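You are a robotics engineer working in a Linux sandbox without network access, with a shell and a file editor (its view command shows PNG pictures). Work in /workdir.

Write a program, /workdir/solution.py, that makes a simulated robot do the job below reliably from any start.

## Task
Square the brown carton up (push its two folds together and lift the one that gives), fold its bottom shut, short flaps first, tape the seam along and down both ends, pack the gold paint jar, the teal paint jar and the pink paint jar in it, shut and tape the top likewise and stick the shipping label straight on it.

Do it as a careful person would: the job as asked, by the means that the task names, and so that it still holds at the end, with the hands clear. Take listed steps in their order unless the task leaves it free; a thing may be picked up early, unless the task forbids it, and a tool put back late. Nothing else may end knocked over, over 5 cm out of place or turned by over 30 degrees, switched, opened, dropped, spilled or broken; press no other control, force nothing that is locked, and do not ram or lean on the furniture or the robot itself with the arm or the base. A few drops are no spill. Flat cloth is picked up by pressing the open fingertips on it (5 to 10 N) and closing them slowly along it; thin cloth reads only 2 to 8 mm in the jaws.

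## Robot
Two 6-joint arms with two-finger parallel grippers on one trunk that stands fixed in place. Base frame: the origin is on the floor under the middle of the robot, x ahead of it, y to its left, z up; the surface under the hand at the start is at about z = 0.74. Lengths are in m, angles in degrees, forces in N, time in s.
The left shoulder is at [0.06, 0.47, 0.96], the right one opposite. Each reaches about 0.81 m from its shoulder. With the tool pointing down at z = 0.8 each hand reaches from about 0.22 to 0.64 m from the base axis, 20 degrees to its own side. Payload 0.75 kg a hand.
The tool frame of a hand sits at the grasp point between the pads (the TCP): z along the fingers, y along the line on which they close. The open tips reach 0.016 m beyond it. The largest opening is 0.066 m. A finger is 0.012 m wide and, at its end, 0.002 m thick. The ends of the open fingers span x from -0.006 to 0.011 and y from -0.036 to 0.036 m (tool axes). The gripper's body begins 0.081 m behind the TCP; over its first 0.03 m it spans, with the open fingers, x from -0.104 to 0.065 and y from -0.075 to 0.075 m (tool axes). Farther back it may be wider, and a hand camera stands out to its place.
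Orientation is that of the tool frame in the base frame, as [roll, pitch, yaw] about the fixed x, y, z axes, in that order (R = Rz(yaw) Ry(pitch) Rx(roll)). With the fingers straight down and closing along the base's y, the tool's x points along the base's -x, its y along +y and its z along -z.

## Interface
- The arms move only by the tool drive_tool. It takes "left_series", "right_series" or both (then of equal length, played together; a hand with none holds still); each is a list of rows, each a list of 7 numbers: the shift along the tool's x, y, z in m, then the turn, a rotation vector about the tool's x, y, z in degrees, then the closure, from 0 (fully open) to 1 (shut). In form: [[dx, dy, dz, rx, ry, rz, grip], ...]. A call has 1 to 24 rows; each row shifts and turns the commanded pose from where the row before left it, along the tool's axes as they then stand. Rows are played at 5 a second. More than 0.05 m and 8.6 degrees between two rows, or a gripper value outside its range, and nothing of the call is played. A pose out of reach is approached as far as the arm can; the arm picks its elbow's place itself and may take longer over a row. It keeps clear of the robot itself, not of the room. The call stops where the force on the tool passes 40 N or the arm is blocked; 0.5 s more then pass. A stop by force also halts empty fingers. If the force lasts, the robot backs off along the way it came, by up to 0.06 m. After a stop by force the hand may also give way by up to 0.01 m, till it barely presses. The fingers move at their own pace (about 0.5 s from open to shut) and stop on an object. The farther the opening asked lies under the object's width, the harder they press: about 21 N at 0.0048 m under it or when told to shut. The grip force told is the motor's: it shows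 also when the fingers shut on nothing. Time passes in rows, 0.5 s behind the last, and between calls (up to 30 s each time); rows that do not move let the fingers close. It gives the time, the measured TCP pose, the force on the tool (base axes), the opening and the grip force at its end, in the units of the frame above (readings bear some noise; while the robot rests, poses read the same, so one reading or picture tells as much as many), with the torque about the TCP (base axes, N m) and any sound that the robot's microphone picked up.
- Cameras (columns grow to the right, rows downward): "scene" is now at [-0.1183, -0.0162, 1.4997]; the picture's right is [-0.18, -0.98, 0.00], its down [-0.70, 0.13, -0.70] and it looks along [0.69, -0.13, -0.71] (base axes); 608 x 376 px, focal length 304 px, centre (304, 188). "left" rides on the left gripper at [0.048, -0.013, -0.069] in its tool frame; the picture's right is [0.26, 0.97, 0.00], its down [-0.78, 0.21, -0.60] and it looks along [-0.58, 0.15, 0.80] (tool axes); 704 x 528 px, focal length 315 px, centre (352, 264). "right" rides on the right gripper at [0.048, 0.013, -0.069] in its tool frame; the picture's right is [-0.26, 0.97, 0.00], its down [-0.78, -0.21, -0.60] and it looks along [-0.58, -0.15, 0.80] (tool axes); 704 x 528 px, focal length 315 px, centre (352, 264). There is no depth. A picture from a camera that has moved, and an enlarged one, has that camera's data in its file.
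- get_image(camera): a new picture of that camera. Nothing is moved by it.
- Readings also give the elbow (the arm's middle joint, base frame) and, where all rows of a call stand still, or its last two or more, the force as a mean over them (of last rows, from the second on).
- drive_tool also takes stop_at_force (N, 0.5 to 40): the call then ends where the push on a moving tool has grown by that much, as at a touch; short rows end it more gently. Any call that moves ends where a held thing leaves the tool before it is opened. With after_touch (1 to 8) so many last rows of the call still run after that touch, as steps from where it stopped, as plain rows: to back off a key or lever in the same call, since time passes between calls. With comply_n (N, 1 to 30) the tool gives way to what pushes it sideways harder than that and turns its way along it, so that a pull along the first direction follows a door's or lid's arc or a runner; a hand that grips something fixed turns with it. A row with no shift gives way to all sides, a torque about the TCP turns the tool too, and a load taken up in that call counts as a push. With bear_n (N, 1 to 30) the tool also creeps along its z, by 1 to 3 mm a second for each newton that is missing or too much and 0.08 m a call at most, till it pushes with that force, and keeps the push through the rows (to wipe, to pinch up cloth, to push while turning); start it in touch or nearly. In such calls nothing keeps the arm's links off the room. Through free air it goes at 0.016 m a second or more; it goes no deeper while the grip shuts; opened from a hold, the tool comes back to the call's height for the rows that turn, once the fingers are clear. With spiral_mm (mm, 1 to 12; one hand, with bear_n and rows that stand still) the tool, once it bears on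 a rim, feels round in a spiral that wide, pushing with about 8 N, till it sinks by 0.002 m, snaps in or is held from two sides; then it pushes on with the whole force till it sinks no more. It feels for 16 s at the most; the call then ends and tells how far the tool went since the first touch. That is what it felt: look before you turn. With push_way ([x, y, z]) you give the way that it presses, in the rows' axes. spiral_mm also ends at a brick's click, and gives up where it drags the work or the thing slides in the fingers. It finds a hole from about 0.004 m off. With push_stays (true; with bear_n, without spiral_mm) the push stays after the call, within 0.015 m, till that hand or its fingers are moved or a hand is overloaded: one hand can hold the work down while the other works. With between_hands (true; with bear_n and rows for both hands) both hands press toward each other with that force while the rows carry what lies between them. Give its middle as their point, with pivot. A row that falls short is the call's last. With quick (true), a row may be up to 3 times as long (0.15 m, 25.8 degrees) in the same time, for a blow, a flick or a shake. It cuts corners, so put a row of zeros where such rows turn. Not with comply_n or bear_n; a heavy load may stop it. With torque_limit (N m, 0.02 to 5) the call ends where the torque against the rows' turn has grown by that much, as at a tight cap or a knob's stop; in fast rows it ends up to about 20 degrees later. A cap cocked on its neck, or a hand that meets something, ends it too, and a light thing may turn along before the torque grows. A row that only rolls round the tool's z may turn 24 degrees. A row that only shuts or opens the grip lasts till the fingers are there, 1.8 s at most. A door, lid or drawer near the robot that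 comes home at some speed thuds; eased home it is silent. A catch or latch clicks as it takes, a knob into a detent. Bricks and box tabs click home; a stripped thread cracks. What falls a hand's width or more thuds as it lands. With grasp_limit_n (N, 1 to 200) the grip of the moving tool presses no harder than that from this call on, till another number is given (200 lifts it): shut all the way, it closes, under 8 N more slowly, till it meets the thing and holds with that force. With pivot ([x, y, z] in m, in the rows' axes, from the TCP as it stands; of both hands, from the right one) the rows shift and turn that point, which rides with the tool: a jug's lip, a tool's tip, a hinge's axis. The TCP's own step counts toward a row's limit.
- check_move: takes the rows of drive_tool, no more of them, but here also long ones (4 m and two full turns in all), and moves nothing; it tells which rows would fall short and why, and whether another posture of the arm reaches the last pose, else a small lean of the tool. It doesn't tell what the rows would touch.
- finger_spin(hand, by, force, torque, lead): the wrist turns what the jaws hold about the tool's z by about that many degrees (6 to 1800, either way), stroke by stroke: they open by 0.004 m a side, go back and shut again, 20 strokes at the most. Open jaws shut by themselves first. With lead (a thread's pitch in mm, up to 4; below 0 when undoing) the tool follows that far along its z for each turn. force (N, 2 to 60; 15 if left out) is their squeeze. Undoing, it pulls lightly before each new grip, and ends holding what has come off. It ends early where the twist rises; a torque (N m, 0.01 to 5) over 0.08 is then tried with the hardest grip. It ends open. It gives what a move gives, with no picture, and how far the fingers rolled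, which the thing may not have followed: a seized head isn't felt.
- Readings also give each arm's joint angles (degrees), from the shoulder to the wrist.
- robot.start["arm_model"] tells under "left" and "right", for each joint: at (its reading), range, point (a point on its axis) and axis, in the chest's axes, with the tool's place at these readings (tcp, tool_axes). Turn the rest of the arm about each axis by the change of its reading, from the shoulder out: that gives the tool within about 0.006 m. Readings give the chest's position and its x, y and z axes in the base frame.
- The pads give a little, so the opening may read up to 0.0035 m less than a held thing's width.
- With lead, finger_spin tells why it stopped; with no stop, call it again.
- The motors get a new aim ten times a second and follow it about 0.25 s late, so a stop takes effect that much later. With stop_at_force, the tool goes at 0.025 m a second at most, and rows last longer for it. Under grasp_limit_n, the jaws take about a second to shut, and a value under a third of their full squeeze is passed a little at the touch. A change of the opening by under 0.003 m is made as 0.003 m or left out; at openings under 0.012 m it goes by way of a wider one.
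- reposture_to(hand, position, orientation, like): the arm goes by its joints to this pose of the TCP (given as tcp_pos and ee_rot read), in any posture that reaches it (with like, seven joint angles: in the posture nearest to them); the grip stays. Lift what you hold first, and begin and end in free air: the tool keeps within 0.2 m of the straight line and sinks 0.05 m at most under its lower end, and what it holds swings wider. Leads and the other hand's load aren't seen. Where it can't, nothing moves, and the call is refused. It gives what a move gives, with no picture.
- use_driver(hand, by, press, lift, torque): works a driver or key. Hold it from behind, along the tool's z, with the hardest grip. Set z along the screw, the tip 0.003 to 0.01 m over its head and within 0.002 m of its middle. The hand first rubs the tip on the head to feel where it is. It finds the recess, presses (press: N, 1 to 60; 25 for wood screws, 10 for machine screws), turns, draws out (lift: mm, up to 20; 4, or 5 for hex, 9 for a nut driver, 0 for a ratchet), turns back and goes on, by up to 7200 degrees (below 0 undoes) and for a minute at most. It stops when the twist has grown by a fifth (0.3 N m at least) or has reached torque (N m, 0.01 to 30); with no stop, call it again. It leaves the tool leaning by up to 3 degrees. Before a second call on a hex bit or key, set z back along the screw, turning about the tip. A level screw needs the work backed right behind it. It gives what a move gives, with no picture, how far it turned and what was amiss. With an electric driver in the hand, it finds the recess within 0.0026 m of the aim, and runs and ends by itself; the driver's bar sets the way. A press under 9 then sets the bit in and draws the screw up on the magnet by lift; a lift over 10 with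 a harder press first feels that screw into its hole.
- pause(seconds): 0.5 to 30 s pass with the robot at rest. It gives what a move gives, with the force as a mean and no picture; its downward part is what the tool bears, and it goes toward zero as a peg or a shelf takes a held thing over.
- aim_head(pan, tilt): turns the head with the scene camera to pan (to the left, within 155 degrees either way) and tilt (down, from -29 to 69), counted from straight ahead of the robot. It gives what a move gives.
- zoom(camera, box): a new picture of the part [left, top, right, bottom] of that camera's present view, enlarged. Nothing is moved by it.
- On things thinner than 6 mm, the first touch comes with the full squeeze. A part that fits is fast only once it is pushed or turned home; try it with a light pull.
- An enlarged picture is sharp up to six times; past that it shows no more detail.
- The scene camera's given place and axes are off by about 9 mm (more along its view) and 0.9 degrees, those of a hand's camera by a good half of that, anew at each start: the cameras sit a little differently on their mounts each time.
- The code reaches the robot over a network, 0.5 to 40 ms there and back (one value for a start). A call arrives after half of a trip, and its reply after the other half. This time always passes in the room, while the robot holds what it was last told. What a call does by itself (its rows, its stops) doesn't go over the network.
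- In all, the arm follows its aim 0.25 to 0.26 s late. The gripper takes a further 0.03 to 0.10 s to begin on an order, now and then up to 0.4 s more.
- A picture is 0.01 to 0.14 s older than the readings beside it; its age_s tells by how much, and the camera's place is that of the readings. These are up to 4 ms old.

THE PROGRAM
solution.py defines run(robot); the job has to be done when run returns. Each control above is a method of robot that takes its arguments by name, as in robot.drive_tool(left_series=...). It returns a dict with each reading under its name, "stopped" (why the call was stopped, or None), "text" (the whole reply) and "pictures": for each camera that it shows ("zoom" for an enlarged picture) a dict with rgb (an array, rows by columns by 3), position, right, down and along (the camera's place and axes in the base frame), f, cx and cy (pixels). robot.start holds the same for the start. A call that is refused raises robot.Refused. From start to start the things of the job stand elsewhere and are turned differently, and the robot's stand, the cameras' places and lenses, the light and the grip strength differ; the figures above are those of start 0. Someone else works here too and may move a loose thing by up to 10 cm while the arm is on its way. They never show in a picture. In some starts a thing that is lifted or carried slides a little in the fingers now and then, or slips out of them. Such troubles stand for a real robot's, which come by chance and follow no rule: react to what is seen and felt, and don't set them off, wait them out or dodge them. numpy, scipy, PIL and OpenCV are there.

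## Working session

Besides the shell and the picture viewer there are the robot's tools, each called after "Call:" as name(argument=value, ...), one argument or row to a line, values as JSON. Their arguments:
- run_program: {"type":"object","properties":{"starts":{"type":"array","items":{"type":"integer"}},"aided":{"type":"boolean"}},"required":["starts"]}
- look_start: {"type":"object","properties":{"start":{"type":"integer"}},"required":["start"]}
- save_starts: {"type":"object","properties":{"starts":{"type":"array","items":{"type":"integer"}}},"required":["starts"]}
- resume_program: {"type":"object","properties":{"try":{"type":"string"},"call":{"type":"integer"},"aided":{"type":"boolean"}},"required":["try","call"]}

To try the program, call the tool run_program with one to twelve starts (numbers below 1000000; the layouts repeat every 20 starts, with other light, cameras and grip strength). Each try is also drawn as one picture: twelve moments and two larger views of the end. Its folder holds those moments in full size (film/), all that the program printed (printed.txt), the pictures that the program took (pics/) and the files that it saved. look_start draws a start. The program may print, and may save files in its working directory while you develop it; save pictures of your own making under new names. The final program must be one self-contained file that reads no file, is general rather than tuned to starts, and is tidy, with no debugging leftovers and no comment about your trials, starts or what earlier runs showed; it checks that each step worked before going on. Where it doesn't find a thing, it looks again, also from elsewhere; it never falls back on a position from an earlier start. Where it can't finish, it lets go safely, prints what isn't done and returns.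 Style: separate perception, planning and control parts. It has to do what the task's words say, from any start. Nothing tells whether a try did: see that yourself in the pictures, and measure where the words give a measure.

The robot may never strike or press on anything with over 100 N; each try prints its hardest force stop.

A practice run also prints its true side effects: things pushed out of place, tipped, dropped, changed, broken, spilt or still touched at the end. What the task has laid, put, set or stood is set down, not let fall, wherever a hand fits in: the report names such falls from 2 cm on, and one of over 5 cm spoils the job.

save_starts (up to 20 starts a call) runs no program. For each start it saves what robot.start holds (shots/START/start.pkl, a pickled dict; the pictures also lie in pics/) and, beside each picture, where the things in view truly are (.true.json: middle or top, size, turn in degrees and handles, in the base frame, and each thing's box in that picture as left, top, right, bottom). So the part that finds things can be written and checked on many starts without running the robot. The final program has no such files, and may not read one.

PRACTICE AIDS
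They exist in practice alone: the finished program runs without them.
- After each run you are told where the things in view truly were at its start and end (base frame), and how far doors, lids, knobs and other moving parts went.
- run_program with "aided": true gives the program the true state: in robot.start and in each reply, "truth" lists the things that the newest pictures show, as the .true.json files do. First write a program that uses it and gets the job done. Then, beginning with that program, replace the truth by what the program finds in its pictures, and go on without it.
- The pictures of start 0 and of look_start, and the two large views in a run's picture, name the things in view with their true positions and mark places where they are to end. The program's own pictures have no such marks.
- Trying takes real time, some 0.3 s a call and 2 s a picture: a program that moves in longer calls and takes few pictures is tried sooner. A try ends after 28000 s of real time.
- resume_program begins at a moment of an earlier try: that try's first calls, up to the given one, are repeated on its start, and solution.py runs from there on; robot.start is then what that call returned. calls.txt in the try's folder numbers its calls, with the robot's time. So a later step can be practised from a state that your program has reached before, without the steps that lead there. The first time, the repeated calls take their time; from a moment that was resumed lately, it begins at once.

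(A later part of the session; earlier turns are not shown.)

```bash
cd /workdir && cat src/d_plan.py
```

```text
# =====================================================================================================
# Planning
# =====================================================================================================

DOWN = axes(-UP, y=(0, 1, 0))
FINGERTIP = vec(0.002, 0, 0.016)


def aimed(azimuth, tilt):
    """Fingers down, and tilted to point toward the azimuth."""
    return rz(azimuth) @ ry(-tilt) @ DOWN


def tip_at(point, R):
    """The tool's pose that puts the middle of the fingertips at the point."""
    return Pose(np.asarray(point) - R @ FINGERTIP, R)


def bearing(hand, point):
    return atan(*(point - shoulder(hand))[1::-1])


def stretch(hand, pose):
    return norm(pose @ (0, 0, -HAND) - shoulder(hand))


def eased(hand, pose, limit, pivot=FINGERTIP):
    """The pose, leant about a point of the tool toward the shoulder as far as the arm's reach needs it."""
    point = pose @ pivot
    axis = unit(np.cross(pose @ (0, 0, -HAND) - point, shoulder(hand) - point))
    leant = (Pose(point, turn(degrees * axis) @ pose.R) @ Pose(-pivot) for degrees in range(46))
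    return next((each for each in leant if stretch(hand, each) < limit), pose)


# ----- where the hands go at the carton ---------------------------------------------------------------

# A hand's tilt at a fold, and whether its long camera stalk points away from the robot (1) or toward it (-1).
OPENING_STANCES = {"left": (36, -1), "right": (33, 1)}
LEANING_SKEW, HELD_SKEW, HANGING_SKEW, SQUARE_SKEW = 37.0, 15.0, 28.0, 6.0
OVERBENT_SKEWS = (-65.0, -73.0, -80.0)


def at_fold(floor, hand, y, z, stance):
    """The shut fingers beside the lying carton, their thin edge along its fold."""
    tilt, facing = stance
    return floor @ tip_at((0, y, z), axes((0, -SIDE[hand] * sin(tilt), -cos(tilt)), x=(-facing, 0, 0)))


def fold_y(hand):
    return LENGTH / 2 if hand == "left" else -LENGTH / 2 - WIDTH


def beside_fold(floor, hand, gap, z, stances=OPENING_STANCES):
    return at_fold(floor, hand, fold_y(hand) + SIDE[hand] * gap, z, stances[hand])


def on_arc(floor, angle, push=0.0, inward=0.0, z=0.007):
    """The right hand in the fold that rises."""
    radius = WIDTH - inward
    return at_fold(floor, "right", -LENGTH / 2 - 0.002 - radius * cos(angle) + push, z + radius * sin(angle),
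                   OPENING_STANCES["right"])


def raising(floor, angle, along, z=0.0):
    """The left hand in its fold, which it lifts along the wall's slope."""
    point = LENGTH / 2 + 0.0015 - along * cos(angle) + 0.002 * sin(angle), z + along * sin(angle)
    return at_fold(floor, "left", *point, (np.interp(along, (0, 0.015, 0.035, 0.06), (36, 42, 50, 58)), -1))


def pinch(carton, hand, out, back=0.0, tilt=None, slant=0.0, aside=0.0, deep=0.02):
    """The grip on the edge of a short flap that is bent out. The hand tilts outward and slants along the edge."""
    s, tilt = SIDE[hand], out if tilt is None else tilt
    edge = carton.hinge("short", hand) @ Pose((0, 0, 0), rx(-out)) @ Pose((s * aside, 0, FLAP), rx(out - tilt))
    z = vec(-s * sin(slant), 0, -cos(slant))
    return edge @ Pose((deep - back) * z, axes(z, y=(0, s, 0)))


def by_short_flap(carton, hand, out, back=0.0, tilt=None):
    """The grip by which the standing carton is carried."""
    return pinch(carton, hand, out, back, tilt, slant=0 if hand == "left" else -18)


def shoving(lying, by, up=0.0):
    """The open jaws against the edge of the lying carton's upper flap."""
    edge = lying.pose @ (0, WIDTH / 2 * cos(lying.skew) - 0.018, DEPTH / 2 + FLAP + 0.012 - by)
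    return tip_at(edge + up * UP, aimed(lying.heading, 8))


def shoved(lying, by):
    return lying.but(x=lying.x + by * cos(lying.heading), y=lying.y + by * sin(lying.heading))


def standing_up(lying, standing):
    """The left hand's ways to the lying carton's near flap and round with it. Its grip takes out some skew."""
    def grip(carton, out, back=0.0):
        return pinch(carton, "left", out, back, slant=44, aside=0.027, deep=0.028)

    cartons = turning(lying.but(skew=min(lying.skew, HELD_SKEW)), standing)
    outward = 0.008 * lying.hinge("short", "left").R[:, 1] * lying.is_tube
    return ([Pose(grip(lying, 0, back).p + outward + up * UP, grip(cartons[0], 0).R) for back, up in ((0.075, 0.01), (0.06, 0), (0, 0))],
            [grip(carton, 1.5 * k).shifted(0, 0, up) for k, (carton, up) in
             enumerate(zip(cartons, (0.01, 0.025, 0.03, 0.03, 0.03, 0.03, 0.022)))])


def turning(first, last, count=6):
    return [first.toward(last, k / count) for k in range(count + 1)]


PUSHING_GAP = 0.045


def astride(carton, hand, y, z, lean=0.0):
    """The open jaws astride a short wall and its flap; the hand's cameras stay above the long flaps."""
    return carton.hinge("short", hand) @ tip_at((-0.018, y, z), rx(-lean) @ axes((-sin(12), 0, -cos(12)), x=(1, 0, 0)))


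def push_short(carton, hand, angle, up=0.0, lean=23.0):
    """The outer finger's pad on a short flap that is folded in by the angle. The pad keeps the walls from giving way."""
    pad = rx(angle) @ (0, CARD / 2, 0.05)
    return astride(carton, hand, pad[1] - PUSHING_GAP / 2 * cos(lean), pad[2] + PUSHING_GAP / 2 * sin(lean) + up, lean)


HOLD_AT, HOLDING_GAP = -0.045, 0.048


def on_seam(carton, across, z):
    """The left hand over the seam, its jaws across it."""
    rim = carton.rim
    R = eased("left", tip_at(rim @ (HOLD_AT, 0, -0.013), aimed(rim.yaw - 22, 30)), 0.575).R
    return tip_at(rim @ (HOLD_AT, across, z), R)


def push_long(carton, hand, angle, up=0.0):
    """The outer finger's pad on a long flap that is folded in by the angle; the inner finger stays above both flaps."""
    hinge = carton.hinge("long", hand)
    if hand == "left":
        R, along, gap = turn(-30 * hinge.R[:, 0]) @ on_seam(carton, 0, 0).R, HOLD_AT + 0.01, FULL_OPENING
    else:
        R, along, gap = hinge.R @ rz(28) @ axes((0, -sin(41), -cos(41)), x=(1, 0, 0)), -HOLD_AT - 0.04, HOLDING_GAP
    pad = hinge @ (rx(angle) @ (along, CARD / 2, np.interp(angle, (0, 50), (0.057, 0.052))) + up * UP)
    return tip_at(pad - np.sign(R[:, 1] @ hinge.R[:, 1]) * R[:, 1] * gap / 2, R)


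def beside_seam(carton, along, across, z):
    """The left hand on its flap, leaning out of the tape gun's way."""
    return carton.rim @ tip_at((along, across, z), rx(-45) @ aimed(0, 10))


HUG_LIFT = 0.028


def hug(carton, hand, slope, gap, lift=0.0):
    """The shut fingers on a short wall, for the quarter turn from upside down to lying; half way they slope so far down.

    They bear near the edge that ends on top, so that the carton's own weight turns it the right way.
    """
    out, down = vec(-SIDE[hand], 0, 0), unit((0, -1, 1))
    R = axes(down * sin(slope) - out * cos(slope), x=down + out)
    point = out * (LENGTH / 2 + CARD + gap) + (0, 0.048, 0)
    return (carton.pose @ Pose(point - R @ (-0.006, 0, 0.016), R)).shifted(0, 0, lift)


# ----- the jars ---------------------------------------------------------------------------------------

JAR_GRIP = 0.061
# Where each jar is let down and where it ends, along and across the seam, and the hand's azimuth and tilt.
BERTHS = (((0, 0.036), (-0.002, 0.053), 0, 15), ((0, -0.036), (-0.002, -0.053), 180, 15), ((0.024, 0), (0.006, 0), 180, 8))


def jar_grip(foot, azimuth, tilt, up=0.0):
    return Pose(foot + (JAR_GRIP + up) * UP, aimed(azimuth, tilt))


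def tilt_for(hand, *feet):
    """The least tilt with which the hand reaches jars at these places."""
    return min(range(0, 46, 5), key=lambda tilt: max(
        0.575, *(stretch(hand, jar_grip(foot, bearing(hand, foot), tilt, up)) for foot in feet for up in (0, 0.09))))


def in_berth(carton, berth, spot, up):
    floor = carton.pose @ (*spot, 0)
    return jar_grip(vec(*floor[:2], TABLE + CARD), carton.heading + berth[2], berth[3], up)


# ----- the tape gun -----------------------------------------------------------------------------------

def gun_pickup(gun, askew=16):
    """The ways down to the handle, up with the gun on its nose, and round till its roll faces the work.

    The hand keeps askew to the arm by that much, so that the wrist is never straight.
    """
    grip = gun @ TAKING_GRIP.p
    yaw = max(gun.yaw, bearing("right", grip) + askew)

    def at(pitch, swing=0.0, up=0.0, lag=0.0):
        nose = rz(yaw + swing) @ ry(pitch) @ (vec(0.012, 0.0315, -GUN_AXIS_HEIGHT) - TAKING_GRIP.p)
        return Pose((*grip[:2], TABLE - nose[2] + up), rz(yaw + swing) @ ry(lag) @ TAKING_GRIP.R)

    return ([at(0, up=0.065), at(0)], [at(pitch, pitch / 2) for pitch in (10, 20, 30, 34)],
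            [at(pitch, swing, up, pitch - 26) for pitch, swing, up in
             ((50, 35, 0.05), (65, 70, 0.1), (65, 100, 0.14), (65, 130, 0.14))])


def roller_at(carton, along, z, lean, across=0.0):
    """The gun's frame with the roller over the seam; the handle leans toward the robot."""
    return carton.rim @ Pose((along, across + 0.004, z), ry(-lean) @ np.column_stack([(0, 0, -1), (1, 0, 0), (0, -1, 0)]))


def taping(carton, grip, *point):
    """The right hand that holds the gun so; at full stretch the robot would take its own friction for a collision."""
    return eased("right", roller_at(carton, *point) @ grip, 0.57, grip.inverse().p)


TAPE_ROUTE = ((0.17, 0.03, -10), (0.15, -0.025, -25), (0.11, -0.025, -25), (0.1, 0.035, 8), (0.1, 0.01, 8),
              (-0.095, 0.01, 8), (-0.145, 0.025, 50), (-0.145, -0.015, 68), (-0.12, -0.045, 66), (-0.16, 0.06, 15))


# ----- the label --------------------------------------------------------------------------------------

def label_grip(label, tilt, along=0.0, up=0.0, azimuth=0.0):
    """The jaws above and below the label's near end, the hand's long camera stalk to the left."""
    R = rz(azimuth) @ ry(tilt) @ axes((1, 0, 0), y=-UP)
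    return label @ tip_at((LABEL_PINCH + along, 0, up), R)


def label_place(carton):
    """On the left half of the top, lying along the seam."""
    return carton.rim @ Pose((0, 0.031, 0.002))


# Held so far aside, the hanging label shows against the carton's top when seen from the head.
SHOWING_SHIFT = vec(-0.045, 0, 0)


def on_label(label, along, across, z):
    return label @ tip_at((along, across, z), rz(135) @ aimed(0, 25))


# ----- room to move -----------------------------------------------------------------------------------

# Balls (x, y, z, radius) that fill a hand, in its tool frame, and the tape gun, in its own.
HAND_BALLS = np.array([(0, 0.057, -0.092, 0.02), (0, -0.057, -0.092, 0.02), (0, 0.025, -0.098, 0.028),
                       (0, -0.025, -0.098, 0.028), (-0.082, 0, -0.108, 0.03), (-0.045, 0, -0.11, 0.026),
                       (-0.03, 0.04, -0.1, 0.022), (-0.03, -0.04, -0.1, 0.022),
                       (0.052, 0.013, -0.072, 0.014), (0.052, -0.013, -0.072, 0.014), (0, 0, -0.14, 0.035),
                       (0, 0, -0.2, 0.045), (0.002, 0, -0.045, 0.022), (0.002, 0, -0.015, 0.012), (0.002, 0, 0.01, 0.004)])
GUN_BALLS = np.array([(-0.108 + 0.028 * cos(a), 0.06 + 0.028 * sin(a), 0, 0.031) for a in range(0, 360, 60)]
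                     + [(x, 0.033, 0, 0.019) for x in (-0.18, -0.23, -0.275)] + [(0, 0, z, 0.015) for z in (-0.015, 0.015)])


def balls_at(pose, balls):
    return np.column_stack([pose @ balls[:, :3], balls[:, 3]])


def arm_balls(hand, pose, joints):
    """The hand and the forearm."""
    wrist = pose @ (0, 0, -HAND)
    elbow = shoulder(hand) + rz(-SIDE[hand] * joints[0]) @ ry(joints[1] + ELBOW_OFFSET) @ UP * UPPER_ARM
    forearm = [(*(wrist + share * (elbow - wrist)), 0.035) for share in (0.25, 0.5)]
    return np.vstack([balls_at(pose, HAND_BALLS), forearm])


def carton_balls(carton):
    corners = carton.shape[:, [0, 1, 4, 5]]
    points = np.concatenate([corners, (corners + corners[:, [2, 3, 0, 1]]) / 2]).reshape(-1, 3)
    return np.column_stack([points, np.zeros(len(points))])


def shortfall(have, comfortable):
    return np.maximum(0.0, 1 - have / comfortable) ** 2


class Room:
    """What stands about on the table, as columns, and how hard it makes a move."""

    CELL, CORNER, CELLS = 0.008, vec(0.0, -0.9, TABLE), (110, 230, 40)

    def __init__(self, shape, table_edge):
        self.table_edge = table_edge
        heights = np.zeros(self.CELLS[:2], np.float32)
        for part in sorted(shape, key=lambda part: part[:, 2].max()):
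            corners = np.int32((part[:, 1::-1] - self.CORNER[1::-1]) / self.CELL * 16)
            cv2.fillConvexPoly(heights, cv2.convexHull(corners), part[:, 2].max() - TABLE, cv2.LINE_8, 4)
        solid = np.arange(self.CELLS[2]) * self.CELL < heights[..., None]
        self.distance = (ndimage.distance_transform_edt(~solid) - ndimage.distance_transform_edt(solid)) * self.CELL

    def gap(self, balls, plate_factor=1.0):
        """The least gap to anything; that to the robot's own base plate counts with a factor."""
        things = ndimage.map_coordinates(self.distance, ((balls[:, :3] - self.CORNER) / self.CELL).T, order=1, mode="nearest")
        beyond = balls[:, [0, 2]] - (PLATE_FRONT, PLATE_TOP)
        plate = np.linalg.norm(np.maximum(beyond, 0), axis=1) + np.minimum(beyond.max(1), 0)
        return np.minimum(things - balls[:, 3], plate_factor * (plate - balls[:, 3])).min()

    def carton_strain(self, *cartons):
        """About 1 where the carton touches something or comes near to falling off the table."""
        return max(shortfall(self.gap(carton_balls(carton), 0.5), 0.018) + shortfall(carton.x - self.table_edge - 0.065, 0.025)
                   for carton in cartons)

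    def strain(self, hand, poses, grip=None, comfortable=0.025):
        """About 1 where the arm, going through the poses, touches something or is at the end of its reach or a joint."""
        options = postures(hand, poses)
        balls = [arm_balls(hand, pose, joints) for pose, joints in zip(poses, options[0])]
        balls += [balls_at(pose @ grip.inverse(), GUN_BALLS) for pose in poses if grip is not None]
        return (shortfall(self.gap(np.vstack(balls), 2), comfortable)
                + shortfall(0.602 - max(stretch(hand, pose) for pose in poses), 0.025)
                + shortfall(max(map(joint_spare, options)), 12) + shortfall(least_bend(options[0]), 15))

    def both(self, way):
        return sum(self.strain(hand, way(hand)) for hand in HANDS)


def easiest(strain, usual, steps):
    """The numbers near the usual ones with the least strain."""
    def score(x):
        return -strain(x) - 0.004 * np.sum(((x - usual) / steps) ** 2)

    best, top = climb(score, usual, steps, 2)
    if top > -0.15:
        return best
    scattered = usual + steps * np.random.default_rng(0).uniform(-3.5, 3.5, (60 * len(usual), len(usual)))
    fits = [(best, top)] + [climb(score, start, steps, 2) for start in sorted(scattered, key=score)[-2:]]
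    return max(fits, key=lambda result: result[1])[0]


# ----- the ways to and from the work ------------------------------------------------------------------

CLEAR_HEIGHT = 1.03
PARKED = vec(-45, -20, 85)


def raised(hand, joints):
    """The joints that hold the hand as these do, but above everything on the table."""
    pose = tool_at(hand, joints)
    balls = balls_at(pose, HAND_BALLS)
    pose = pose.shifted(0, 0, max(0.0, CLEAR_HEIGHT - (balls[:, 2] - balls[:, 3]).min()))
    wrist = pose @ (0, 0, -HAND) - shoulder(hand)
    excess = norm(wrist[:2]) - np.sqrt(0.575 ** 2 - wrist[2] ** 2)
    pose = pose.shifted(-unit(wrist * (1, 1, 0)) * max(0.0, excess))
    return np.clip(joints_near(hand, pose, joints), JOINT_RANGE[:, 0] + 3, JOINT_RANGE[:, 1] - 3)


def lookout(hand):
    """From here the hand's camera overlooks its half of the table."""
    return Pose((0.28, 0.25 * SIDE[hand], 1.12), DOWN)


def way_out(hand, joints):
    """Up, and out to the side, where the arm hides nothing."""
    up = raised(hand, joints)
    return [up, np.r_[PARKED, up[3:]]]


def rows_between(hand, first, last, pace):
    """How many rows it takes to turn the joints evenly from the first to the last."""
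    poses = [tool_at(hand, first + k / 8 * (last - first)) for k in range(9)]
    steps = [before.inverse() @ after for before, after in zip(poses, poses[1:])]
    return int(max(np.abs(last - first).max() / 9, *(8 * max(norm(s.p) / 0.042, norm(turn_of(s.R)) / 7.5) for s in steps)) / pace) + 1


def posture_for(hand, path):
    """Joints for the first pose from which the path can be played, with the forearm twisted little if that will do."""
    return max(postures(hand, between(path)), key=lambda joints: min(joint_spare(joints), 20) - abs(joints[0, 3]) / 30)[0]


def way_in(hand, path):
    """From the side to the first pose of a path."""
    joints = posture_for(hand, path)
    return way_out(hand, joints)[::-1] + [joints]


# ----- the places at which the work is done -----------------------------------------------------------

def plan_parking(room, bare, foot):
    """The nearest spot out of the work's way for a jar; bare tells how much of a spot's ground is bare table."""
    spots = [vec(x, y, TABLE) for x in np.arange(room.table_edge + 0.06, 0.5, 0.02) for y in np.arange(0.3, 0.8, 0.02)]
    free = [spot for spot in spots if room.gap(np.array([(*spot[:2], TABLE + 0.03, 0)])) > 0.075 and bare(spot) > 0.9]
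    return min(free, key=lambda spot: norm(spot - foot) + abs(spot[0] - 0.36), default=None)


def reaching_strain(room, lying):
    way = standing_up(lying, lying)[0]
    return room.carton_strain(lying) + room.strain("left", way + [way[1].toward(way[2], 0.6)])


def plan_shove(room, lying):
    """How far the lying carton is pushed away from the robot for the hand to get at it, and the strain with that."""
    strains = {by: reaching_strain(room, shoved(lying, by)) + 0.1 * (by > 0) + by for by in (0, 0.02, 0.035, 0.05)}
    return min(strains.items(), key=lambda item: item[1])


def opening_strain(room, flat, along):
    floor = flat.floor @ Pose((along, 0, 0))
    ways = {"left": [beside_fold(floor, "left", 0.018, 0), raising(floor, 80, 0.035), raising(floor, 115, 0.06)],
            "right": [beside_fold(floor, "right", 0.018, 0), on_arc(floor, 60), on_arc(floor, 115)]}
    return (room.carton_strain(flat, flat.skewed(-26.0)) + room.both(ways.get) + shortfall(0.045 - abs(along), 0.035)
            + plan_shove(room, flat.skewed(LEANING_SKEW))[1])


def plan_opening(room, flat):
    """Where the flat carton is opened, which is where it lies if that will do, and how far along the folds."""
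    along = easiest(lambda x: opening_strain(room, flat, x[0]), vec(0), vec(0.01))[0]
    here = opening_strain(room, flat, along)
    if here < 0.25:
        return flat, along
    usual = vec(np.clip(flat.x, 0.38, 0.43), max(flat.y, -0.19), -5, 0)
    best = easiest(lambda x: opening_strain(room, flat.at(x), x[3]), usual, vec(0.02, 0.04, 8, 0.015))
    return (flat, along) if here < opening_strain(room, flat.at(best), best[3]) + 0.1 else (flat.at(best), best[3])


def sliding_strain(room, flat, goal, stances, along):
    floors = [carton.floor @ Pose((along, 0, 0)) for carton in (flat, goal)]
    return shortfall(0.1 - abs(along), 0.04) + room.both(
        lambda hand: [beside_fold(floor, hand, 0.016, 0, stances) for floor in floors])


def plan_sliding(room, flat, goal):
    """The two hands' stances, and their place along the folds."""
    def plan(x, facing):
        return {"left": (x[0], facing), "right": (x[1], 1)}, x[2]

    plans = [plan(easiest(lambda x: sliding_strain(room, flat, goal, *plan(x, facing)), vec(22, 22, 0), vec(5, 5, 0.02)), facing)
             for facing in (1, -1)]
    return min(plans, key=lambda each: round(sliding_strain(room, flat, goal, *each), 1))


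def carrying_strain(room, carton):
    return room.both(lambda hand: [by_short_flap(carton, hand, 10, 0.045)])


def standing_strain(room, lying, standing):
    return (room.carton_strain(*turning(lying, standing, 3)[1:]) + room.strain("left", standing_up(lying, standing)[1])
            + carrying_strain(room, standing) + (0 if lying.is_tube else packing_strain(room, standing)))


def plan_standing(room, lying):
    """Where the lying carton is stood up."""
    standing = lying.but(roll=STANDING, skew=HANGING_SKEW if lying.is_tube else 0.0)
    usual = vec(0.36, -0.02, 25) if lying.is_tube else vec(0.37, 0.03, 10)
    return standing.at(easiest(lambda x: standing_strain(room, lying, standing.at(x)), usual, vec(0.015, 0.03, 6)))


def plan_overbending(room, carton, skew):
    """Where the carton is bent to that skew."""
    bent = carton.but(skew=skew)
    return bent.at(easiest(lambda x: room.carton_strain(bent.at(x)) + carrying_strain(room, bent.at(x)),
                           vec(0.37, -0.05, 25 + skew / 2), vec(0.015, 0.03, 6)))


def taping_strain(room, carton):
    shut = carton.but(flaps=FLAPS_SHUT)
    left = [push_long(carton, "left", -18, 0.045), push_long(carton, "left", 66), on_seam(shut, 0, -0.013),
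            beside_seam(shut, 0, 0.05, 0)]
    right = [push_long(carton, "right", -18, 0.045), push_long(carton, "right", 58)]
    return (room.carton_strain(carton) + room.strain("left", left) + room.strain("right", right)
            + room.strain("right", [roller_at(shut, *point) @ SWUNG_GRIP for point in TAPE_ROUTE], SWUNG_GRIP)
            + carrying_strain(room, carton)
            + room.both(lambda hand: [push_short(carton, hand, -15, 0.04), push_short(carton, hand, 115)])
            + room.both(lambda hand: [astride(carton, hand, -0.015, z) for z in (0.055, -0.025)]))


def hug_strain(room, first, last, slopes):
    way = turning(first, last, 4)
    return room.carton_strain(*way) + sum(
        room.strain(hand, [hug(step, hand, slope, gap, lift) for step, gap, lift in
                           zip(way, (0.035, 0, 0, 0, 0.035), (0, HUG_LIFT, HUG_LIFT, HUG_LIFT, 0))])
        for hand, slope in zip(HANDS, slopes))


def lying_after(taped):
    """The carton with its taped end up, told from its open end."""
    return taped.but(roll=UPSIDE_DOWN, flaps=FLAPS_OPEN, other_flaps=FLAPS_SHUT)


def plan_taping(room, carton):
    """Where the standing carton is shut and taped."""
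    def strain(x):
        tipping = room.both(lambda hand: [hug(lying_after(carton.at(x)), hand, 42, 0.035)])
        return taping_strain(room, carton.at(x)) + (tipping if carton.is_tube else 0)

    return carton.at(easiest(strain, vec(0.385, -0.11, 52), vec(0.015, 0.03, 5)))


def packing_strain(room, carton):
    return sum(room.strain("left", [in_berth(carton, berth, berth[0], 0.19), in_berth(carton, berth, berth[1], 0)])
               for berth in BERTHS)


def plan_jar_azimuth(room, carton, berth, foot):
    """The hand's azimuth at the jar, from which it gets to the berth within its joints' range."""
    def strain(azimuth):
        way = [jar_grip(foot, azimuth, berth[3], up) for up in (0, 0.19)] + [in_berth(carton, berth, berth[0], 0.19)]
        return room.strain("left", between(way, 0.1, 30)) + 0.05 * (wrap(azimuth - carton.heading - berth[2]) / 180) ** 2

    return min(range(-180, 180, 15), key=strain)


def plan_hug(room, carton):
    """Where the upside-down carton is laid on its side, and the two hands' slopes for it."""
    lying = carton.but(roll=LYING)

    def strain(x):
        return hug_strain(room, carton, lying.at(x), x[3:]) + reaching_strain(room, lying.at(x))

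    best = max((easiest(strain, vec(0.4, -0.03, 10, slope, 42), vec(0.015, 0.04, 8, 3, 3)) for slope in (32, 48)),
               key=lambda x: -strain(x))
    return lying.at(best), dict(zip(HANDS, best[3:]))


def label_route(label, place, tilt, azimuth):
    taking = ((0.03, 0.06), (0.03, 0.012), (-0.045, 0), (0.02, 0), (-0.06, 0.03), (-0.11, 0.05), (-0.11, 0.11))
    return ([label_grip(label, tilt, *point, azimuth) for point in taking]
            + [label_grip(place.shifted(SHOWING_SHIFT), 14, 0.017, 0.07, azimuth), label_grip(place, 20, 0, 0, azimuth)])


def plan_label(room, label, place):
    """The hand's tilt and azimuth for taking the label."""
    return easiest(lambda x: room.strain("left", label_route(label, place, *x)[:-1], comfortable=0.02), vec(15, 0), vec(3, 4))
```

```bash
cd /workdir && cat src/e_control.py
```

```text
# =====================================================================================================
# Control
# =====================================================================================================

OPEN, SHUT = 0.0, 1.0
MOST_ROWS = 24
EASING = (0.015, 0.006, 0.002)
FEELING_STEP = 0.0022
WIDTHS = {"jar": (0.036, 0.056), "tape gun": (0.017, 0.03), "carton": (0.0012, 0.012)}


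class Trouble(Exception):
    """A step did not work."""


def closure(opening):
    return 1 - opening / FULL_OPENING


def both(way):
    return {hand: way(hand) for hand in HANDS}


class Arm:
    """Turns wanted poses into rows. Each joint is led by its friction and its sag, so that it gets there."""

    def __init__(self, hand, pose, joints):
        self.hand, self.grip, self.trim, self.holds, self.parked = hand, OPEN, np.zeros(6), None, False
        self.restart(pose, joints)

    def restart(self, pose, joints):
        self.want = self.sent = pose
        self.joints, self.way = joints_near(self.hand, pose, joints), np.zeros(6)

    def led(self):
        """What to ask for so that the tool comes to rest at the wanted pose."""
        out = norm((self.want @ (0, 0, -0.1) - shoulder(self.hand))[:2])
        friction = vec(0.14, 0.12 + 2.1 * out, 0.46, 0.18, 0.25, 0.2)
        sag = vec(0, 3.35 * out - 0.27, 0.42, 0, 0, 0)
        return tool_at(self.hand, self.joints + self.way * friction - sag - self.trim)

    def row_to(self, pose, grip):
        joints = joints_near(self.hand, pose, self.joints)
        self.way = np.clip(self.way + wrap(joints - self.joints) / 0.15, -1, 1)
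        self.want, self.joints, self.grip, self.parked = pose, joints, grip, False
        self.holds = self.holds if grip == SHUT else None
        step = self.sent.inverse() @ self.led()
        shift, rotation = step.p, turn_of(step.R)
        share = min(1, 0.049 / max(norm(shift), 1e-9), 8.5 / max(norm(rotation), 1e-9))
        self.sent = self.sent @ Pose(share * shift, turn(share * rotation))
        return [float(x) for x in (*(share * shift), *(share * rotation), grip)]

    def learn_trim(self, measured):
        joints = joints_near(self.hand, measured, self.joints)
        self.trim = np.clip(self.trim + 0.55 * wrap(joints - self.joints), -2.5, 2.5)
        self.joints = joints


class Arms:
    """Moves the hands through poses in the base frame."""

    def __init__(self, robot):
        self.robot, self.reading, self.sounds = robot, robot.start, []
        self.arms = both(lambda hand: Arm(hand, self.pose(hand), self.joints(hand)))

    def call(self, name, **arguments):
        self.reading = getattr(self.robot, name)(**arguments)
        for line in self.reading["text"].splitlines():
            if line.startswith("heard:"):
                self.sounds += line[6:].replace(",", " ").split()

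    def pose(self, hand):
        R = Rotation.from_euler("xyz", self.reading[hand + "_ee_rot"], degrees=True).as_matrix()
        return Pose(self.reading[hand + "_tcp_pos"], R)

    def joints(self, hand):
        return np.delete(self.reading[hand + "_joint angles"], 2)

    def tip(self, hand):
        return self.pose(hand) @ FINGERTIP

    def want(self, hand):
        return self.arms[hand].want

    def lag(self, hand):
        """What the hand is short of the wanted place; it grows with the push on what the hand touches."""
        return self.want(hand).p - self.pose(hand).p

    def force(self, hand):
        return vec(*self.reading[hand + "_ft_force"])

    def opening(self, hand):
        return self.reading[hand + "_width"]

    def hold(self, hand, thing):
        """Checks that the thing is in the shut hand, now and after each call till the hand is opened."""
        least, most = WIDTHS[thing]
        self.arms[hand].holds = thing if least < self.opening(hand) < most else None
        if not self.holds(hand):
            raise Trouble(f"the {thing} is not in the hand")

    def holds(self, hand):
        return self.arms[hand].holds

    def relax(self):
        """Takes the pressure off whatever the hands touch."""
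        busy = [hand for hand in HANDS if hand not in self.parked()]
        if busy:
            self.move(**{hand: self.pose(hand).shifted(0, 0, 0.002) for hand in busy})

    def play(self, rows, **arguments):
        """Plays rows of a pose and a closure for each hand that moves; a call that ends early is taken up again."""
        breaks = 0
        while rows:
            series = {hand + "_series": [self.arms[hand].row_to(*row[hand]) for row in rows[:MOST_ROWS]] for hand in rows[0]}
            self.call("drive_tool", **series, **arguments)
            stopped, short = self.reading["stopped"], re.search("out of reach.*", self.reading["text"])
            for hand, arm in self.arms.items():
                if stopped or (short and hand in rows[0]):
                    arm.restart(self.pose(hand), self.joints(hand))
                    arm.sent = arm.led()
                arm.joints = joints_near(hand, arm.want, self.joints(hand))
                if arm.holds:
                    self.hold(hand, arm.holds)
            if stopped and "left the tool" not in stopped:
                raise Trouble("a hand met something")
            breaks += bool(short) and not re.search(r"short by 0\.0(0|1\b)", short[0])
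            if breaks > 3:
                raise Trouble("a hand could not reach its place")
            row = re.search(r"row (\d+)", stopped or (short[0] if short else ""))
            rows = rows[min(int(row[1]), max(len(rows) - 1, 1)) if row else MOST_ROWS:]

    def move(self, step=0.03, swing=6.0, **arguments):
        """left, right: a pose, a closure, a pair of them or a list of such entries; both lists are played together."""
        paths = {hand: arguments.pop(hand) for hand in HANDS if hand in arguments}
        paths = {hand: path if isinstance(path, list) else [path] for hand, path in paths.items()}
        now = {hand: (self.want(hand), self.arms[hand].grip) for hand in paths}
        rows, last = [], max(map(len, paths.values())) - 1
        for index in range(last + 1):
            goal, count, size = {}, 1, 0
            for hand, path in paths.items():
                entry, (pose, grip) = path[min(index, len(path) - 1)], now[hand]
                goal[hand] = entry if isinstance(entry, tuple) else (entry, grip) if isinstance(entry, Pose) else (pose, entry)
                way = pose.inverse() @ goal[hand][0]
                shift, angle = norm(way.p), norm(turn_of(way.R))
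                needed = max(shift / step, angle / swing, wrist_travel(hand, pose, goal[hand][0]) / 9)
                count, size = max(count, int(np.ceil(needed - 1e-6))), max(size, shift + 0.003 * angle)
            shares = [(k + 1) / count for k in range(count)]
            if index == last:
                shares[-1:] = [1 - left / size for left in EASING if left < 0.7 * size / count] + [1]
            rows += [{hand: (now[hand][0].toward(pose, share), grip) for hand, (pose, grip) in goal.items()}
                     for share in shares]
            now = goal
        if "bear_n" in arguments:  # the push lasts for one call only
            rows = [rows[round(k)] for k in np.linspace(0, len(rows) - 1, min(len(rows), MOST_ROWS))]
        self.play(rows, **arguments)

    def glide(self, pace=1.0, **ways):
        """left, right: lists of joints, between which each joint turns evenly."""
        rows, now = [], {hand: self.arms[hand].joints for hand in ways}
        for leg in zip(*ways.values()):
            goal = dict(zip(ways, leg))
            count = max(rows_between(hand, now[hand], goal[hand], pace) for hand in ways)
            shares = [(k + 1) / count for k in range(count)]
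            rows += [{hand: (tool_at(hand, now[hand] + share * (goal[hand] - now[hand])), self.arms[hand].grip)
                      for hand in ways} for share in shares]
            now = goal
        self.play(rows)

    def park(self, *hands):
        """Takes the hands up and out to the sides, and there brings the robot's own aim into step with ours."""
        hands = hands or HANDS
        for hand in hands:
            self.arms[hand].trim = np.zeros(6)
        self.glide(**{hand: way_out(hand, self.arms[hand].joints) for hand in hands})
        for hand in hands:
            pose, joints = self.want(hand), self.arms[hand].joints
            self.call("reposture_to", hand=hand, position=pose.p.tolist(), like=np.insert(joints, 2, 0).tolist(),
                      orientation=Rotation.from_matrix(pose.R).as_euler("xyz", degrees=True).tolist())
            self.arms[hand].restart(pose, joints)
            self.arms[hand].parked = True

    def parked(self):
        return [hand for hand in HANDS if self.arms[hand].parked]

    def approach(self, grip, **paths):
        """From the sides to the first pose of each path, in a posture from which the rest can be played."""
        for hand in paths:
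            self.arms[hand].grip = grip[hand] if isinstance(grip, dict) else grip
        self.glide(**{hand: way_in(hand, path) for hand, path in paths.items()})

    def settle(self, *hands):
        """In free air: takes out most of what is left between the wanted and the read pose."""
        off = [hand for hand in hands if norm(self.lag(hand)) > 0.004]
        for hand in off:
            self.arms[hand].learn_trim(self.pose(hand))
        if off:
            self.move(**{hand: self.want(hand) for hand in off})

    def feel(self, reach, together=False, **ways):
        """Moves each hand on along its way till it is held back; if together, all go on till all are.

        A stretched arm shows the touch by its lag and a folded one by the force, which has less friction in it upward.
        """
        least = dict.fromkeys(ways, np.inf)
        for _ in range(int(reach / FEELING_STEP) + 1):
            least = {hand: min(least[hand], self.lag(hand) @ way) for hand, way in ways.items()}
            free = [hand for hand, way in ways.items()
                    if self.lag(hand) @ way < max(least[hand], -0.001) + 0.0038 and -self.force(hand) @ way < 25 - 10 * abs(way[2])]
            if not free:
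                return
            self.move(**{hand: self.want(hand).shifted(FEELING_STEP * ways[hand]) for hand in (ways if together else free)})
        raise Trouble("a hand felt nothing where it should")
```

```bash
cd /workdir && sed -n 1,330p src/f_job.py
```

```text
# =====================================================================================================
# The job
# =====================================================================================================

ATTEMPTS = 4


def seen(thing, name):
    if thing is None:
        raise Trouble(f"the {name} is not to be seen")
    return thing


def require(condition, complaint):
    if not condition:
        raise Trouble(complaint)


def is_near(carton, other):
    return norm(carton.p - other.p) < 0.015 and abs(carton.heading - other.heading) < 6


class Job:
    """Each step begins and ends with the arms parked, looks before it acts and checks what came of it."""

    def __init__(self, robot):
        self.arms, self.eyes = Arms(robot), Eyes(robot)
        self.carton = Carton(0.35, -0.1, roll=LYING, skew=FLAT_SKEW)
        self.jars, self.packed, self.overbends = {}, [], list(OVERBENT_SKEWS)
        self.gun = self.gun_home = self.grip = self.jar_home = self.label = self.overview = None
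        self.furniture, self.table_edge, self.gun_drift = [], 0.0, np.zeros(3)

    def steps(self):
        return [("look over the table", self.survey),
                *((f"move the {colour} jar aside", self.clear_jar, colour) for colour in JARS),
                ("open the carton", self.open_carton),
                ("stand the carton up", self.stand_up),
                ("square the carton", self.set_square),
                ("fold the bottom's short flaps", self.fold_shorts),
                ("shut and tape the bottom", self.shut_and_tape),
                ("tip the carton on its side", self.tip_over),
                ("stand the carton on its bottom", self.stand_up),
                *((f"pack the {colour} jar", self.pack_jar, colour) for colour in JARS),
                ("set the carton for taping", self.set_square),
                ("fold the top's short flaps", self.fold_shorts),
                ("shut and tape the top", self.shut_and_tape),
                ("stick the label on", self.stick_label),
                ("leave the tape gun in its place", self.tidy_gun)]

    # ----- looking ------------------------------------------------------------------------------------

    def room(self, *more):
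        jars = [part for colour, jar in self.jars.items() if colour not in self.packed for part in placed(jar, JAR)]
        shape = self.furniture + placed(self.label, FEEDER) + placed(self.gun or self.gun_home, GUN) + jars + list(more)
        return Room(shape, self.table_edge)

    def find(self, name, finder, radius, near):
        """Looks with the head and, if that won't do, with each hand that has nothing else to do."""
        found = self.eyes.find(finder, radius, near)
        for hand in self.arms.parked():
            if found is None:
                self.arms.approach(OPEN, **{hand: [lookout(hand)]})
                found = finder(self.eyes.from_hand(hand))
                self.arms.park(hand)
        return seen(found, name)

    def see_carton(self, *others):
        """Finds the carton, in the state that it should be in or with one of these changes."""
        states = dict.fromkeys([self.carton, *(self.carton.but(**changes) for changes in others)])
        self.carton = self.find("carton", lambda view: find_carton(view, *states), 0.27, self.carton.p)
        return self.carton

    def glimpse_carton(self):
        """With the hands over it."""
        view = self.eyes.close_up(self.carton.p, 0.27)
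        return fit_carton(view, view.evidence("brown"), self.carton)[0]

    def carton_stayed(self):
        require(is_near(self.glimpse_carton(), self.carton), "the carton was moved")

    def see_jar(self, colour):
        near = self.jars[colour].p if colour in self.jars else None
        self.jars[colour] = self.find(f"{colour} jar", lambda view: find_jar(view, colour), 0.16, near)
        return self.jars[colour].p

    def see_gun(self):
        self.gun = self.find("tape gun", find_gun, 0.25, self.gun and self.gun.p)
        return self.gun

    def see_grip(self):
        tool = self.arms.pose("right")
        view = self.eyes.close_up(tool @ SWUNG_GRIP.inverse() @ (-0.1, 0.03, 0), 0.17)
        self.grip = seen(find_grip(view, tool), "tape gun in the hand")

    def see_label(self):
        near = self.label and self.label.p
        self.label = self.find("label on its feeder", lambda view: find_label(view, FEEDER_TOP, near=near), 0.14, near)
        return self.label

    def survey(self):
        self.arms.park()
        ahead = self.eyes.calibrate()
        self.overview = self.eyes.wide(30, 55)
        self.table_edge = find_table_edge(ahead)
        leaflet = find_leaflet(ahead, self.table_edge)
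        self.furniture = cloths(self.overview) + (placed(leaflet, LEAFLET_BULK) if leaflet else [])
        for colour in JARS:
            if (jar := find_jar(ahead, colour)) is not None:
                self.jars[colour] = jar
        self.label, self.gun = find_label(ahead, FEEDER_TOP), find_gun(ahead)
        self.see_label()
        self.gun_home = self.see_gun()

    # ----- the jars -----------------------------------------------------------------------------------

    def take_jar(self, colour, grip, later):
        """Takes the jar by its lid; grip gives the hand's pose for a jar's foot and a height above it."""
        arms, foot = self.arms, self.jars[colour].p
        arms.approach(OPEN, left=[grip(foot, 0.1), grip(foot, 0), *later])
        arms.move(left=grip(foot, 0.04))
        arms.settle("left")
        jar = find_jar(self.eyes.from_hand("left"), colour, foot)
        require(jar is not None and norm(jar.p - foot) < 0.04, "the jar was moved")
        foot = foot + 0.8 * (jar.p - foot)
        arms.move(left=[grip(foot, 0.04), grip(foot, 0.03), grip(foot, 0), SHUT, SHUT], step=0.015)
        arms.hold("left", "jar")
        self.jar_home = grip(foot, 0)
        return foot

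    def clear_jar(self, colour):
        foot = self.see_jar(colour)
        if foot[1] > 0.3:
            return
        spot = seen(plan_parking(self.room(), lambda point: bare_table(self.overview, point), foot), "free place for a jar")
        tilt = tilt_for("left", foot, spot)

        def grip(place, up):
            return jar_grip(place, bearing("left", place), tilt, up)

        foot = self.take_jar(colour, grip, [grip(spot, 0)])
        self.arms.move(left=[grip(foot, 0.085), grip(spot, 0.085)])
        self.jars[colour] = Pose(spot)
        self.set_jar_down(grip(spot, 0))
        self.arms.park("left")

    def set_jar_down(self, grip):
        self.arms.move(left=grip.shifted(0, 0, 0.02))
        self.arms.move(left=[grip.shifted(0, 0, -0.003), OPEN, OPEN, grip.shifted(0, 0, 0.05)], step=0.01)

    def pack_jar(self, colour):
        carton, foot, berth = self.see_carton(), self.see_jar(colour), BERTHS[len(self.packed)]
        require(norm((foot - carton.p)[:2]) > 0.09, "the jar is in the carton, but not in its place")
        entry, end = berth[:2]
        azimuth = plan_jar_azimuth(self.room(), carton, berth, foot)

        def grip(place, up):
            return jar_grip(place, azimuth, berth[3], up)

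        way = [grip(foot, 0.19), in_berth(carton, berth, entry, 0.19)]
        self.take_jar(colour, grip, way)
        self.arms.move(left=way)
        self.arms.settle("left")
        self.carton_stayed()
        self.arms.move(left=in_berth(carton, berth, entry, 0.035), step=0.02)
        self.arms.move(left=[in_berth(carton, berth, spot, 0.011) for spot in (entry, end)], step=0.006)
        self.arms.move(left=[in_berth(carton, berth, end, -0.002), closure(0.058)], step=0.004)
        self.arms.move(left=[in_berth(carton, berth, spot, up) for spot, up in ((end, 0.036), (entry, 0.056), (entry, 0.16))],
                       step=0.015)
        require(lies_in(self.eyes.from_hand("left"), colour, carton), "the jar is not in the carton")
        self.packed.append(colour)
        self.arms.park("left")

    # ----- squaring the carton up ---------------------------------------------------------------------

    def clamp_folds(self, floor, stances):
        """Puts the shut fingers against both folds. Gives, for each hand, the carton's floor as that hand feels it."""
        arms = self.arms

        def beside(z, floors):
            return both(lambda hand: beside_fold(floors[hand], hand, 0.018, z[hand] if isinstance(z, dict) else z, stances))

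        floors = both(lambda hand: floor)
        arms.approach(SHUT, **both(lambda hand: [beside(z, floors)[hand] for z in (0.07, 0)]))
        self.carton_stayed()
        arms.move(**beside(0.022, floors))
        arms.settle(*HANDS)
        arms.move(**beside(0.012, floors))
        arms.feel(0.035, left=-UP, right=-UP)
        floors = both(lambda hand: floor.shifted(0, 0, arms.tip(hand)[2] - TABLE))
        require(all(abs(each.p[2] - TABLE) < 0.018 for each in floors.values()), "a hand came down on something")
        arms.move(**beside({"left": 0.0005, "right": 0.0065}, floors), step=0.005)
        arms.feel(0.04, together=True, **both(lambda hand: -SIDE[hand] * floor.R[:, 1]))
        return both(lambda hand: floors[hand] @ Pose(
            (0, (floor.inverse() @ arms.tip(hand))[1] - fold_y(hand) - SIDE[hand] * 0.0013, 0)))

    def slide_flat(self, room, flat, goal):
        stances, along = plan_sliding(room, flat, goal)
        self.clamp_folds(flat.floor @ Pose((along, 0, 0)), stances)
        held = both(lambda hand: flat.floor.inverse() @ self.arms.want(hand).shifted(0, 0, 0.001))
        self.carton = goal
        self.arms.move(**both(lambda hand: [step.floor @ held[hand] for step in turning(flat, goal)]), step=0.012, swing=3)
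        self.arms.move(**both(lambda hand: [goal.floor @ held[hand].shifted(0, SIDE[hand] * 0.02, up) for up in (0, 0.04)]))
        self.arms.park()
        require(norm(self.see_carton().p - goal.p) < 0.03, "the carton did not slide along")

    def prise(self, floor, height, force):
        """Pushes the right fold at that height and lifts it. Gives the height and the push with which it gave, or None."""
        arms, z, push = self.arms, height, 0.01

        def span():
            return norm(arms.tip("left") - arms.tip("right"))

        for _ in range(4):
            arms.move(right=[on_arc(floor, 0, y, z=z + up) for y, up in ((-0.012, 0.004), (-0.012, 0), (0.006, 0))], step=0.005)
            miss = (floor.inverse() @ arms.tip("right"))[2] - height
            if abs(miss) < 0.0005:
                break
            z -= 0.7 * miss
        while True:
            arms.move(right=on_arc(floor, 0, push, z=z + 0.015), step=0.004)
            missing = force + arms.force("right") @ floor.R[:, 1]
            if missing < 2 or push > 0.04:
                break
            push += np.clip(missing / 2000, 0.002, 0.006)
        flat = span()
        arms.move(right=[on_arc(floor, 14, push - 0.001, z=z), on_arc(floor, 23, push - 0.006, z=z)], step=0.008)
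        if flat - span() > 0.003:
            return z, push
        arms.move(right=[on_arc(floor, 14, push - 0.006, z=z), on_arc(floor, 4, 0.004, z=z)], step=0.008)
        return None

    def open_carton(self):
        """Slides the flat carton to where both hands get at it, pushes its folds together and bends it past square."""
        arms, room = self.arms, self.room()
        if self.see_carton({"skew": FLAT_SKEW}).skew < 50:
            return
        goal, along = plan_opening(room, self.carton)
        if goal is not self.carton:
            self.slide_flat(room, self.carton, goal)
        flat = self.carton
        floors = self.clamp_folds(flat.floor @ Pose((along, 0, 0)), OPENING_STANCES)
        arms.move(left=beside_fold(floors["left"], "left", 0, -0.0005))
        tries = (self.prise(floors["right"], height, force) for height, force in
                 ((0.007, 22), (0.0083, 22), (0.0057, 22), (0.0043, 22), (0.0075, 28), (0.0095, 28), (0.005, 28)))
        z, push = seen(next(filter(None, tries), None), "fold that gives")

        def right(*points):
            return [on_arc(floors["right"], *point, z=z) for point in points]

        def left(*points):
            return [raising(floors["left"], *point) for point in points]

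        arms.move(right=right((32, push / 2), (45, 0.007), (58, 0.005, 0.002), (66, 0.003, 0.003), (80, 0.002, 0.003)), step=0.008)
        arms.move(left=left((80, 0.015), (80, 0.035), (80, 0.06)), step=0.006)
        arms.move(left=left((92, 0.06), (104, 0.06), (115, 0.06), (104, 0.045), (92, 0.02), (80, 0)),
                  right=right(*((angle, 0.002, 0.004) for angle in (92, 104, 115, 104, 92, 80))), step=0.008)
        arms.move(right=right((66, 0.002, 0.003), (58, 0, 0.002), (50, -0.004), (50, -0.03)), step=0.008)
        arms.move(left=beside_fold(floors["left"], "left", 0.025, 0.02))
        arms.park()
        self.carton = flat.skewed(LEANING_SKEW)
        require(abs(self.see_carton().skew) < 50, "the carton fell flat again")

    def shove(self, lying, by):
        arms, hand = self.arms, "left" if lying.y > 0 else "right"
        way = [shoving(lying, *point) for point in ((-0.02, 0.05), (-0.02,), (by,), (by - 0.02,), (by - 0.02, 0.05))]
        arms.approach(OPEN, **{hand: way})
        self.carton_stayed()
        self.carton = shoved(lying, by)
        arms.move(**{hand: way}, step=0.012)
        arms.park(hand)
        return self.see_carton()

    def stand_up(self):
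        arms, room, lying = self.arms, self.room(), self.see_carton({"roll": LYING})
        if lying.roll == STANDING:
            return
        by, _ = plan_shove(room, lying)
        lying = self.shove(lying, by) if by else lying
        standing = plan_standing(room, lying)
        way_to, way_round = standing_up(lying, standing)
        arms.approach(OPEN, left=way_to + way_round)
        arms.move(left=way_to[1])
        arms.settle("left")
        self.carton_stayed()
        arms.move(left=[way_to[2], SHUT, SHUT, *way_round[:2]], step=0.01, swing=5)
        arms.hold("left", "carton")
        self.carton = standing
        arms.move(left=way_round[2:], step=0.012, swing=5)
        arms.feel(0.05, left=-UP)
        arms.move(left=[OPEN, OPEN, arms.want("left").shifted(0, 0, 0.055)], step=0.012)
        arms.park("left")
        require(self.see_carton({"roll": LYING}).roll == STANDING, "the carton does not stand")

    def set_square(self):
        """Holds the standing carton by its short flaps, bends out what skew it has and carries it to where it is taped."""
        arms, carton, room = self.arms, self.see_carton(), self.room()
        goal = plan_taping(room, carton.but(skew=0.0) if carton.may_shear else carton)
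        way = turning(carton, goal, 4)
        if carton.skew > SQUARE_SKEW and self.overbends:
            overbent = plan_overbending(room, carton, self.overbends[0])
            way = turning(carton, overbent) + turning(overbent, goal)

        def held(hand):
            return [by_short_flap(step, hand, 10).shifted(0, 0, 0.004) for step in way] + [by_short_flap(goal, hand, 7)]

        arms.approach(OPEN, **both(lambda hand: [by_short_flap(carton, hand, 7, 0.06, 10), *held(hand)]))
        arms.move(**both(lambda hand: by_short_flap(carton, hand, 7, 0.045, 10)))
        arms.settle(*HANDS)
        self.carton_stayed()
        arms.move(**both(lambda hand: [by_short_flap(carton, hand, 7, 0, 10), SHUT, SHUT]), step=0.01)
        for hand in HANDS:
            arms.hold(hand, "carton")
        arms.move(**both(held), step=0.012, swing=4)
        del self.overbends[:1]
        arms.move(**both(lambda hand: [OPEN, OPEN, by_short_flap(goal, hand, 7, 0.06, 10)]), step=0.012)
        arms.park()
        self.carton = goal
        skew = self.see_carton().skew
        require(abs(skew) <= SQUARE_SKEW * (1 if skew > 0 and self.overbends else 2), "the carton is not square")

    def tip_over(self):
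        """A quarter turn between the fingertips of both hands."""
        arms, first = self.arms, self.see_carton({"roll": UPSIDE_DOWN})
        if first.roll == LYING:
            return
        last, slopes = plan_hug(self.room(), first)
        gaps = both(lambda hand: 0.0)

        def hugging(*points):
            return both(lambda hand: [hug(carton, hand, slopes[hand], gaps[hand] + gap, lift) for carton, gap, lift in points])
```

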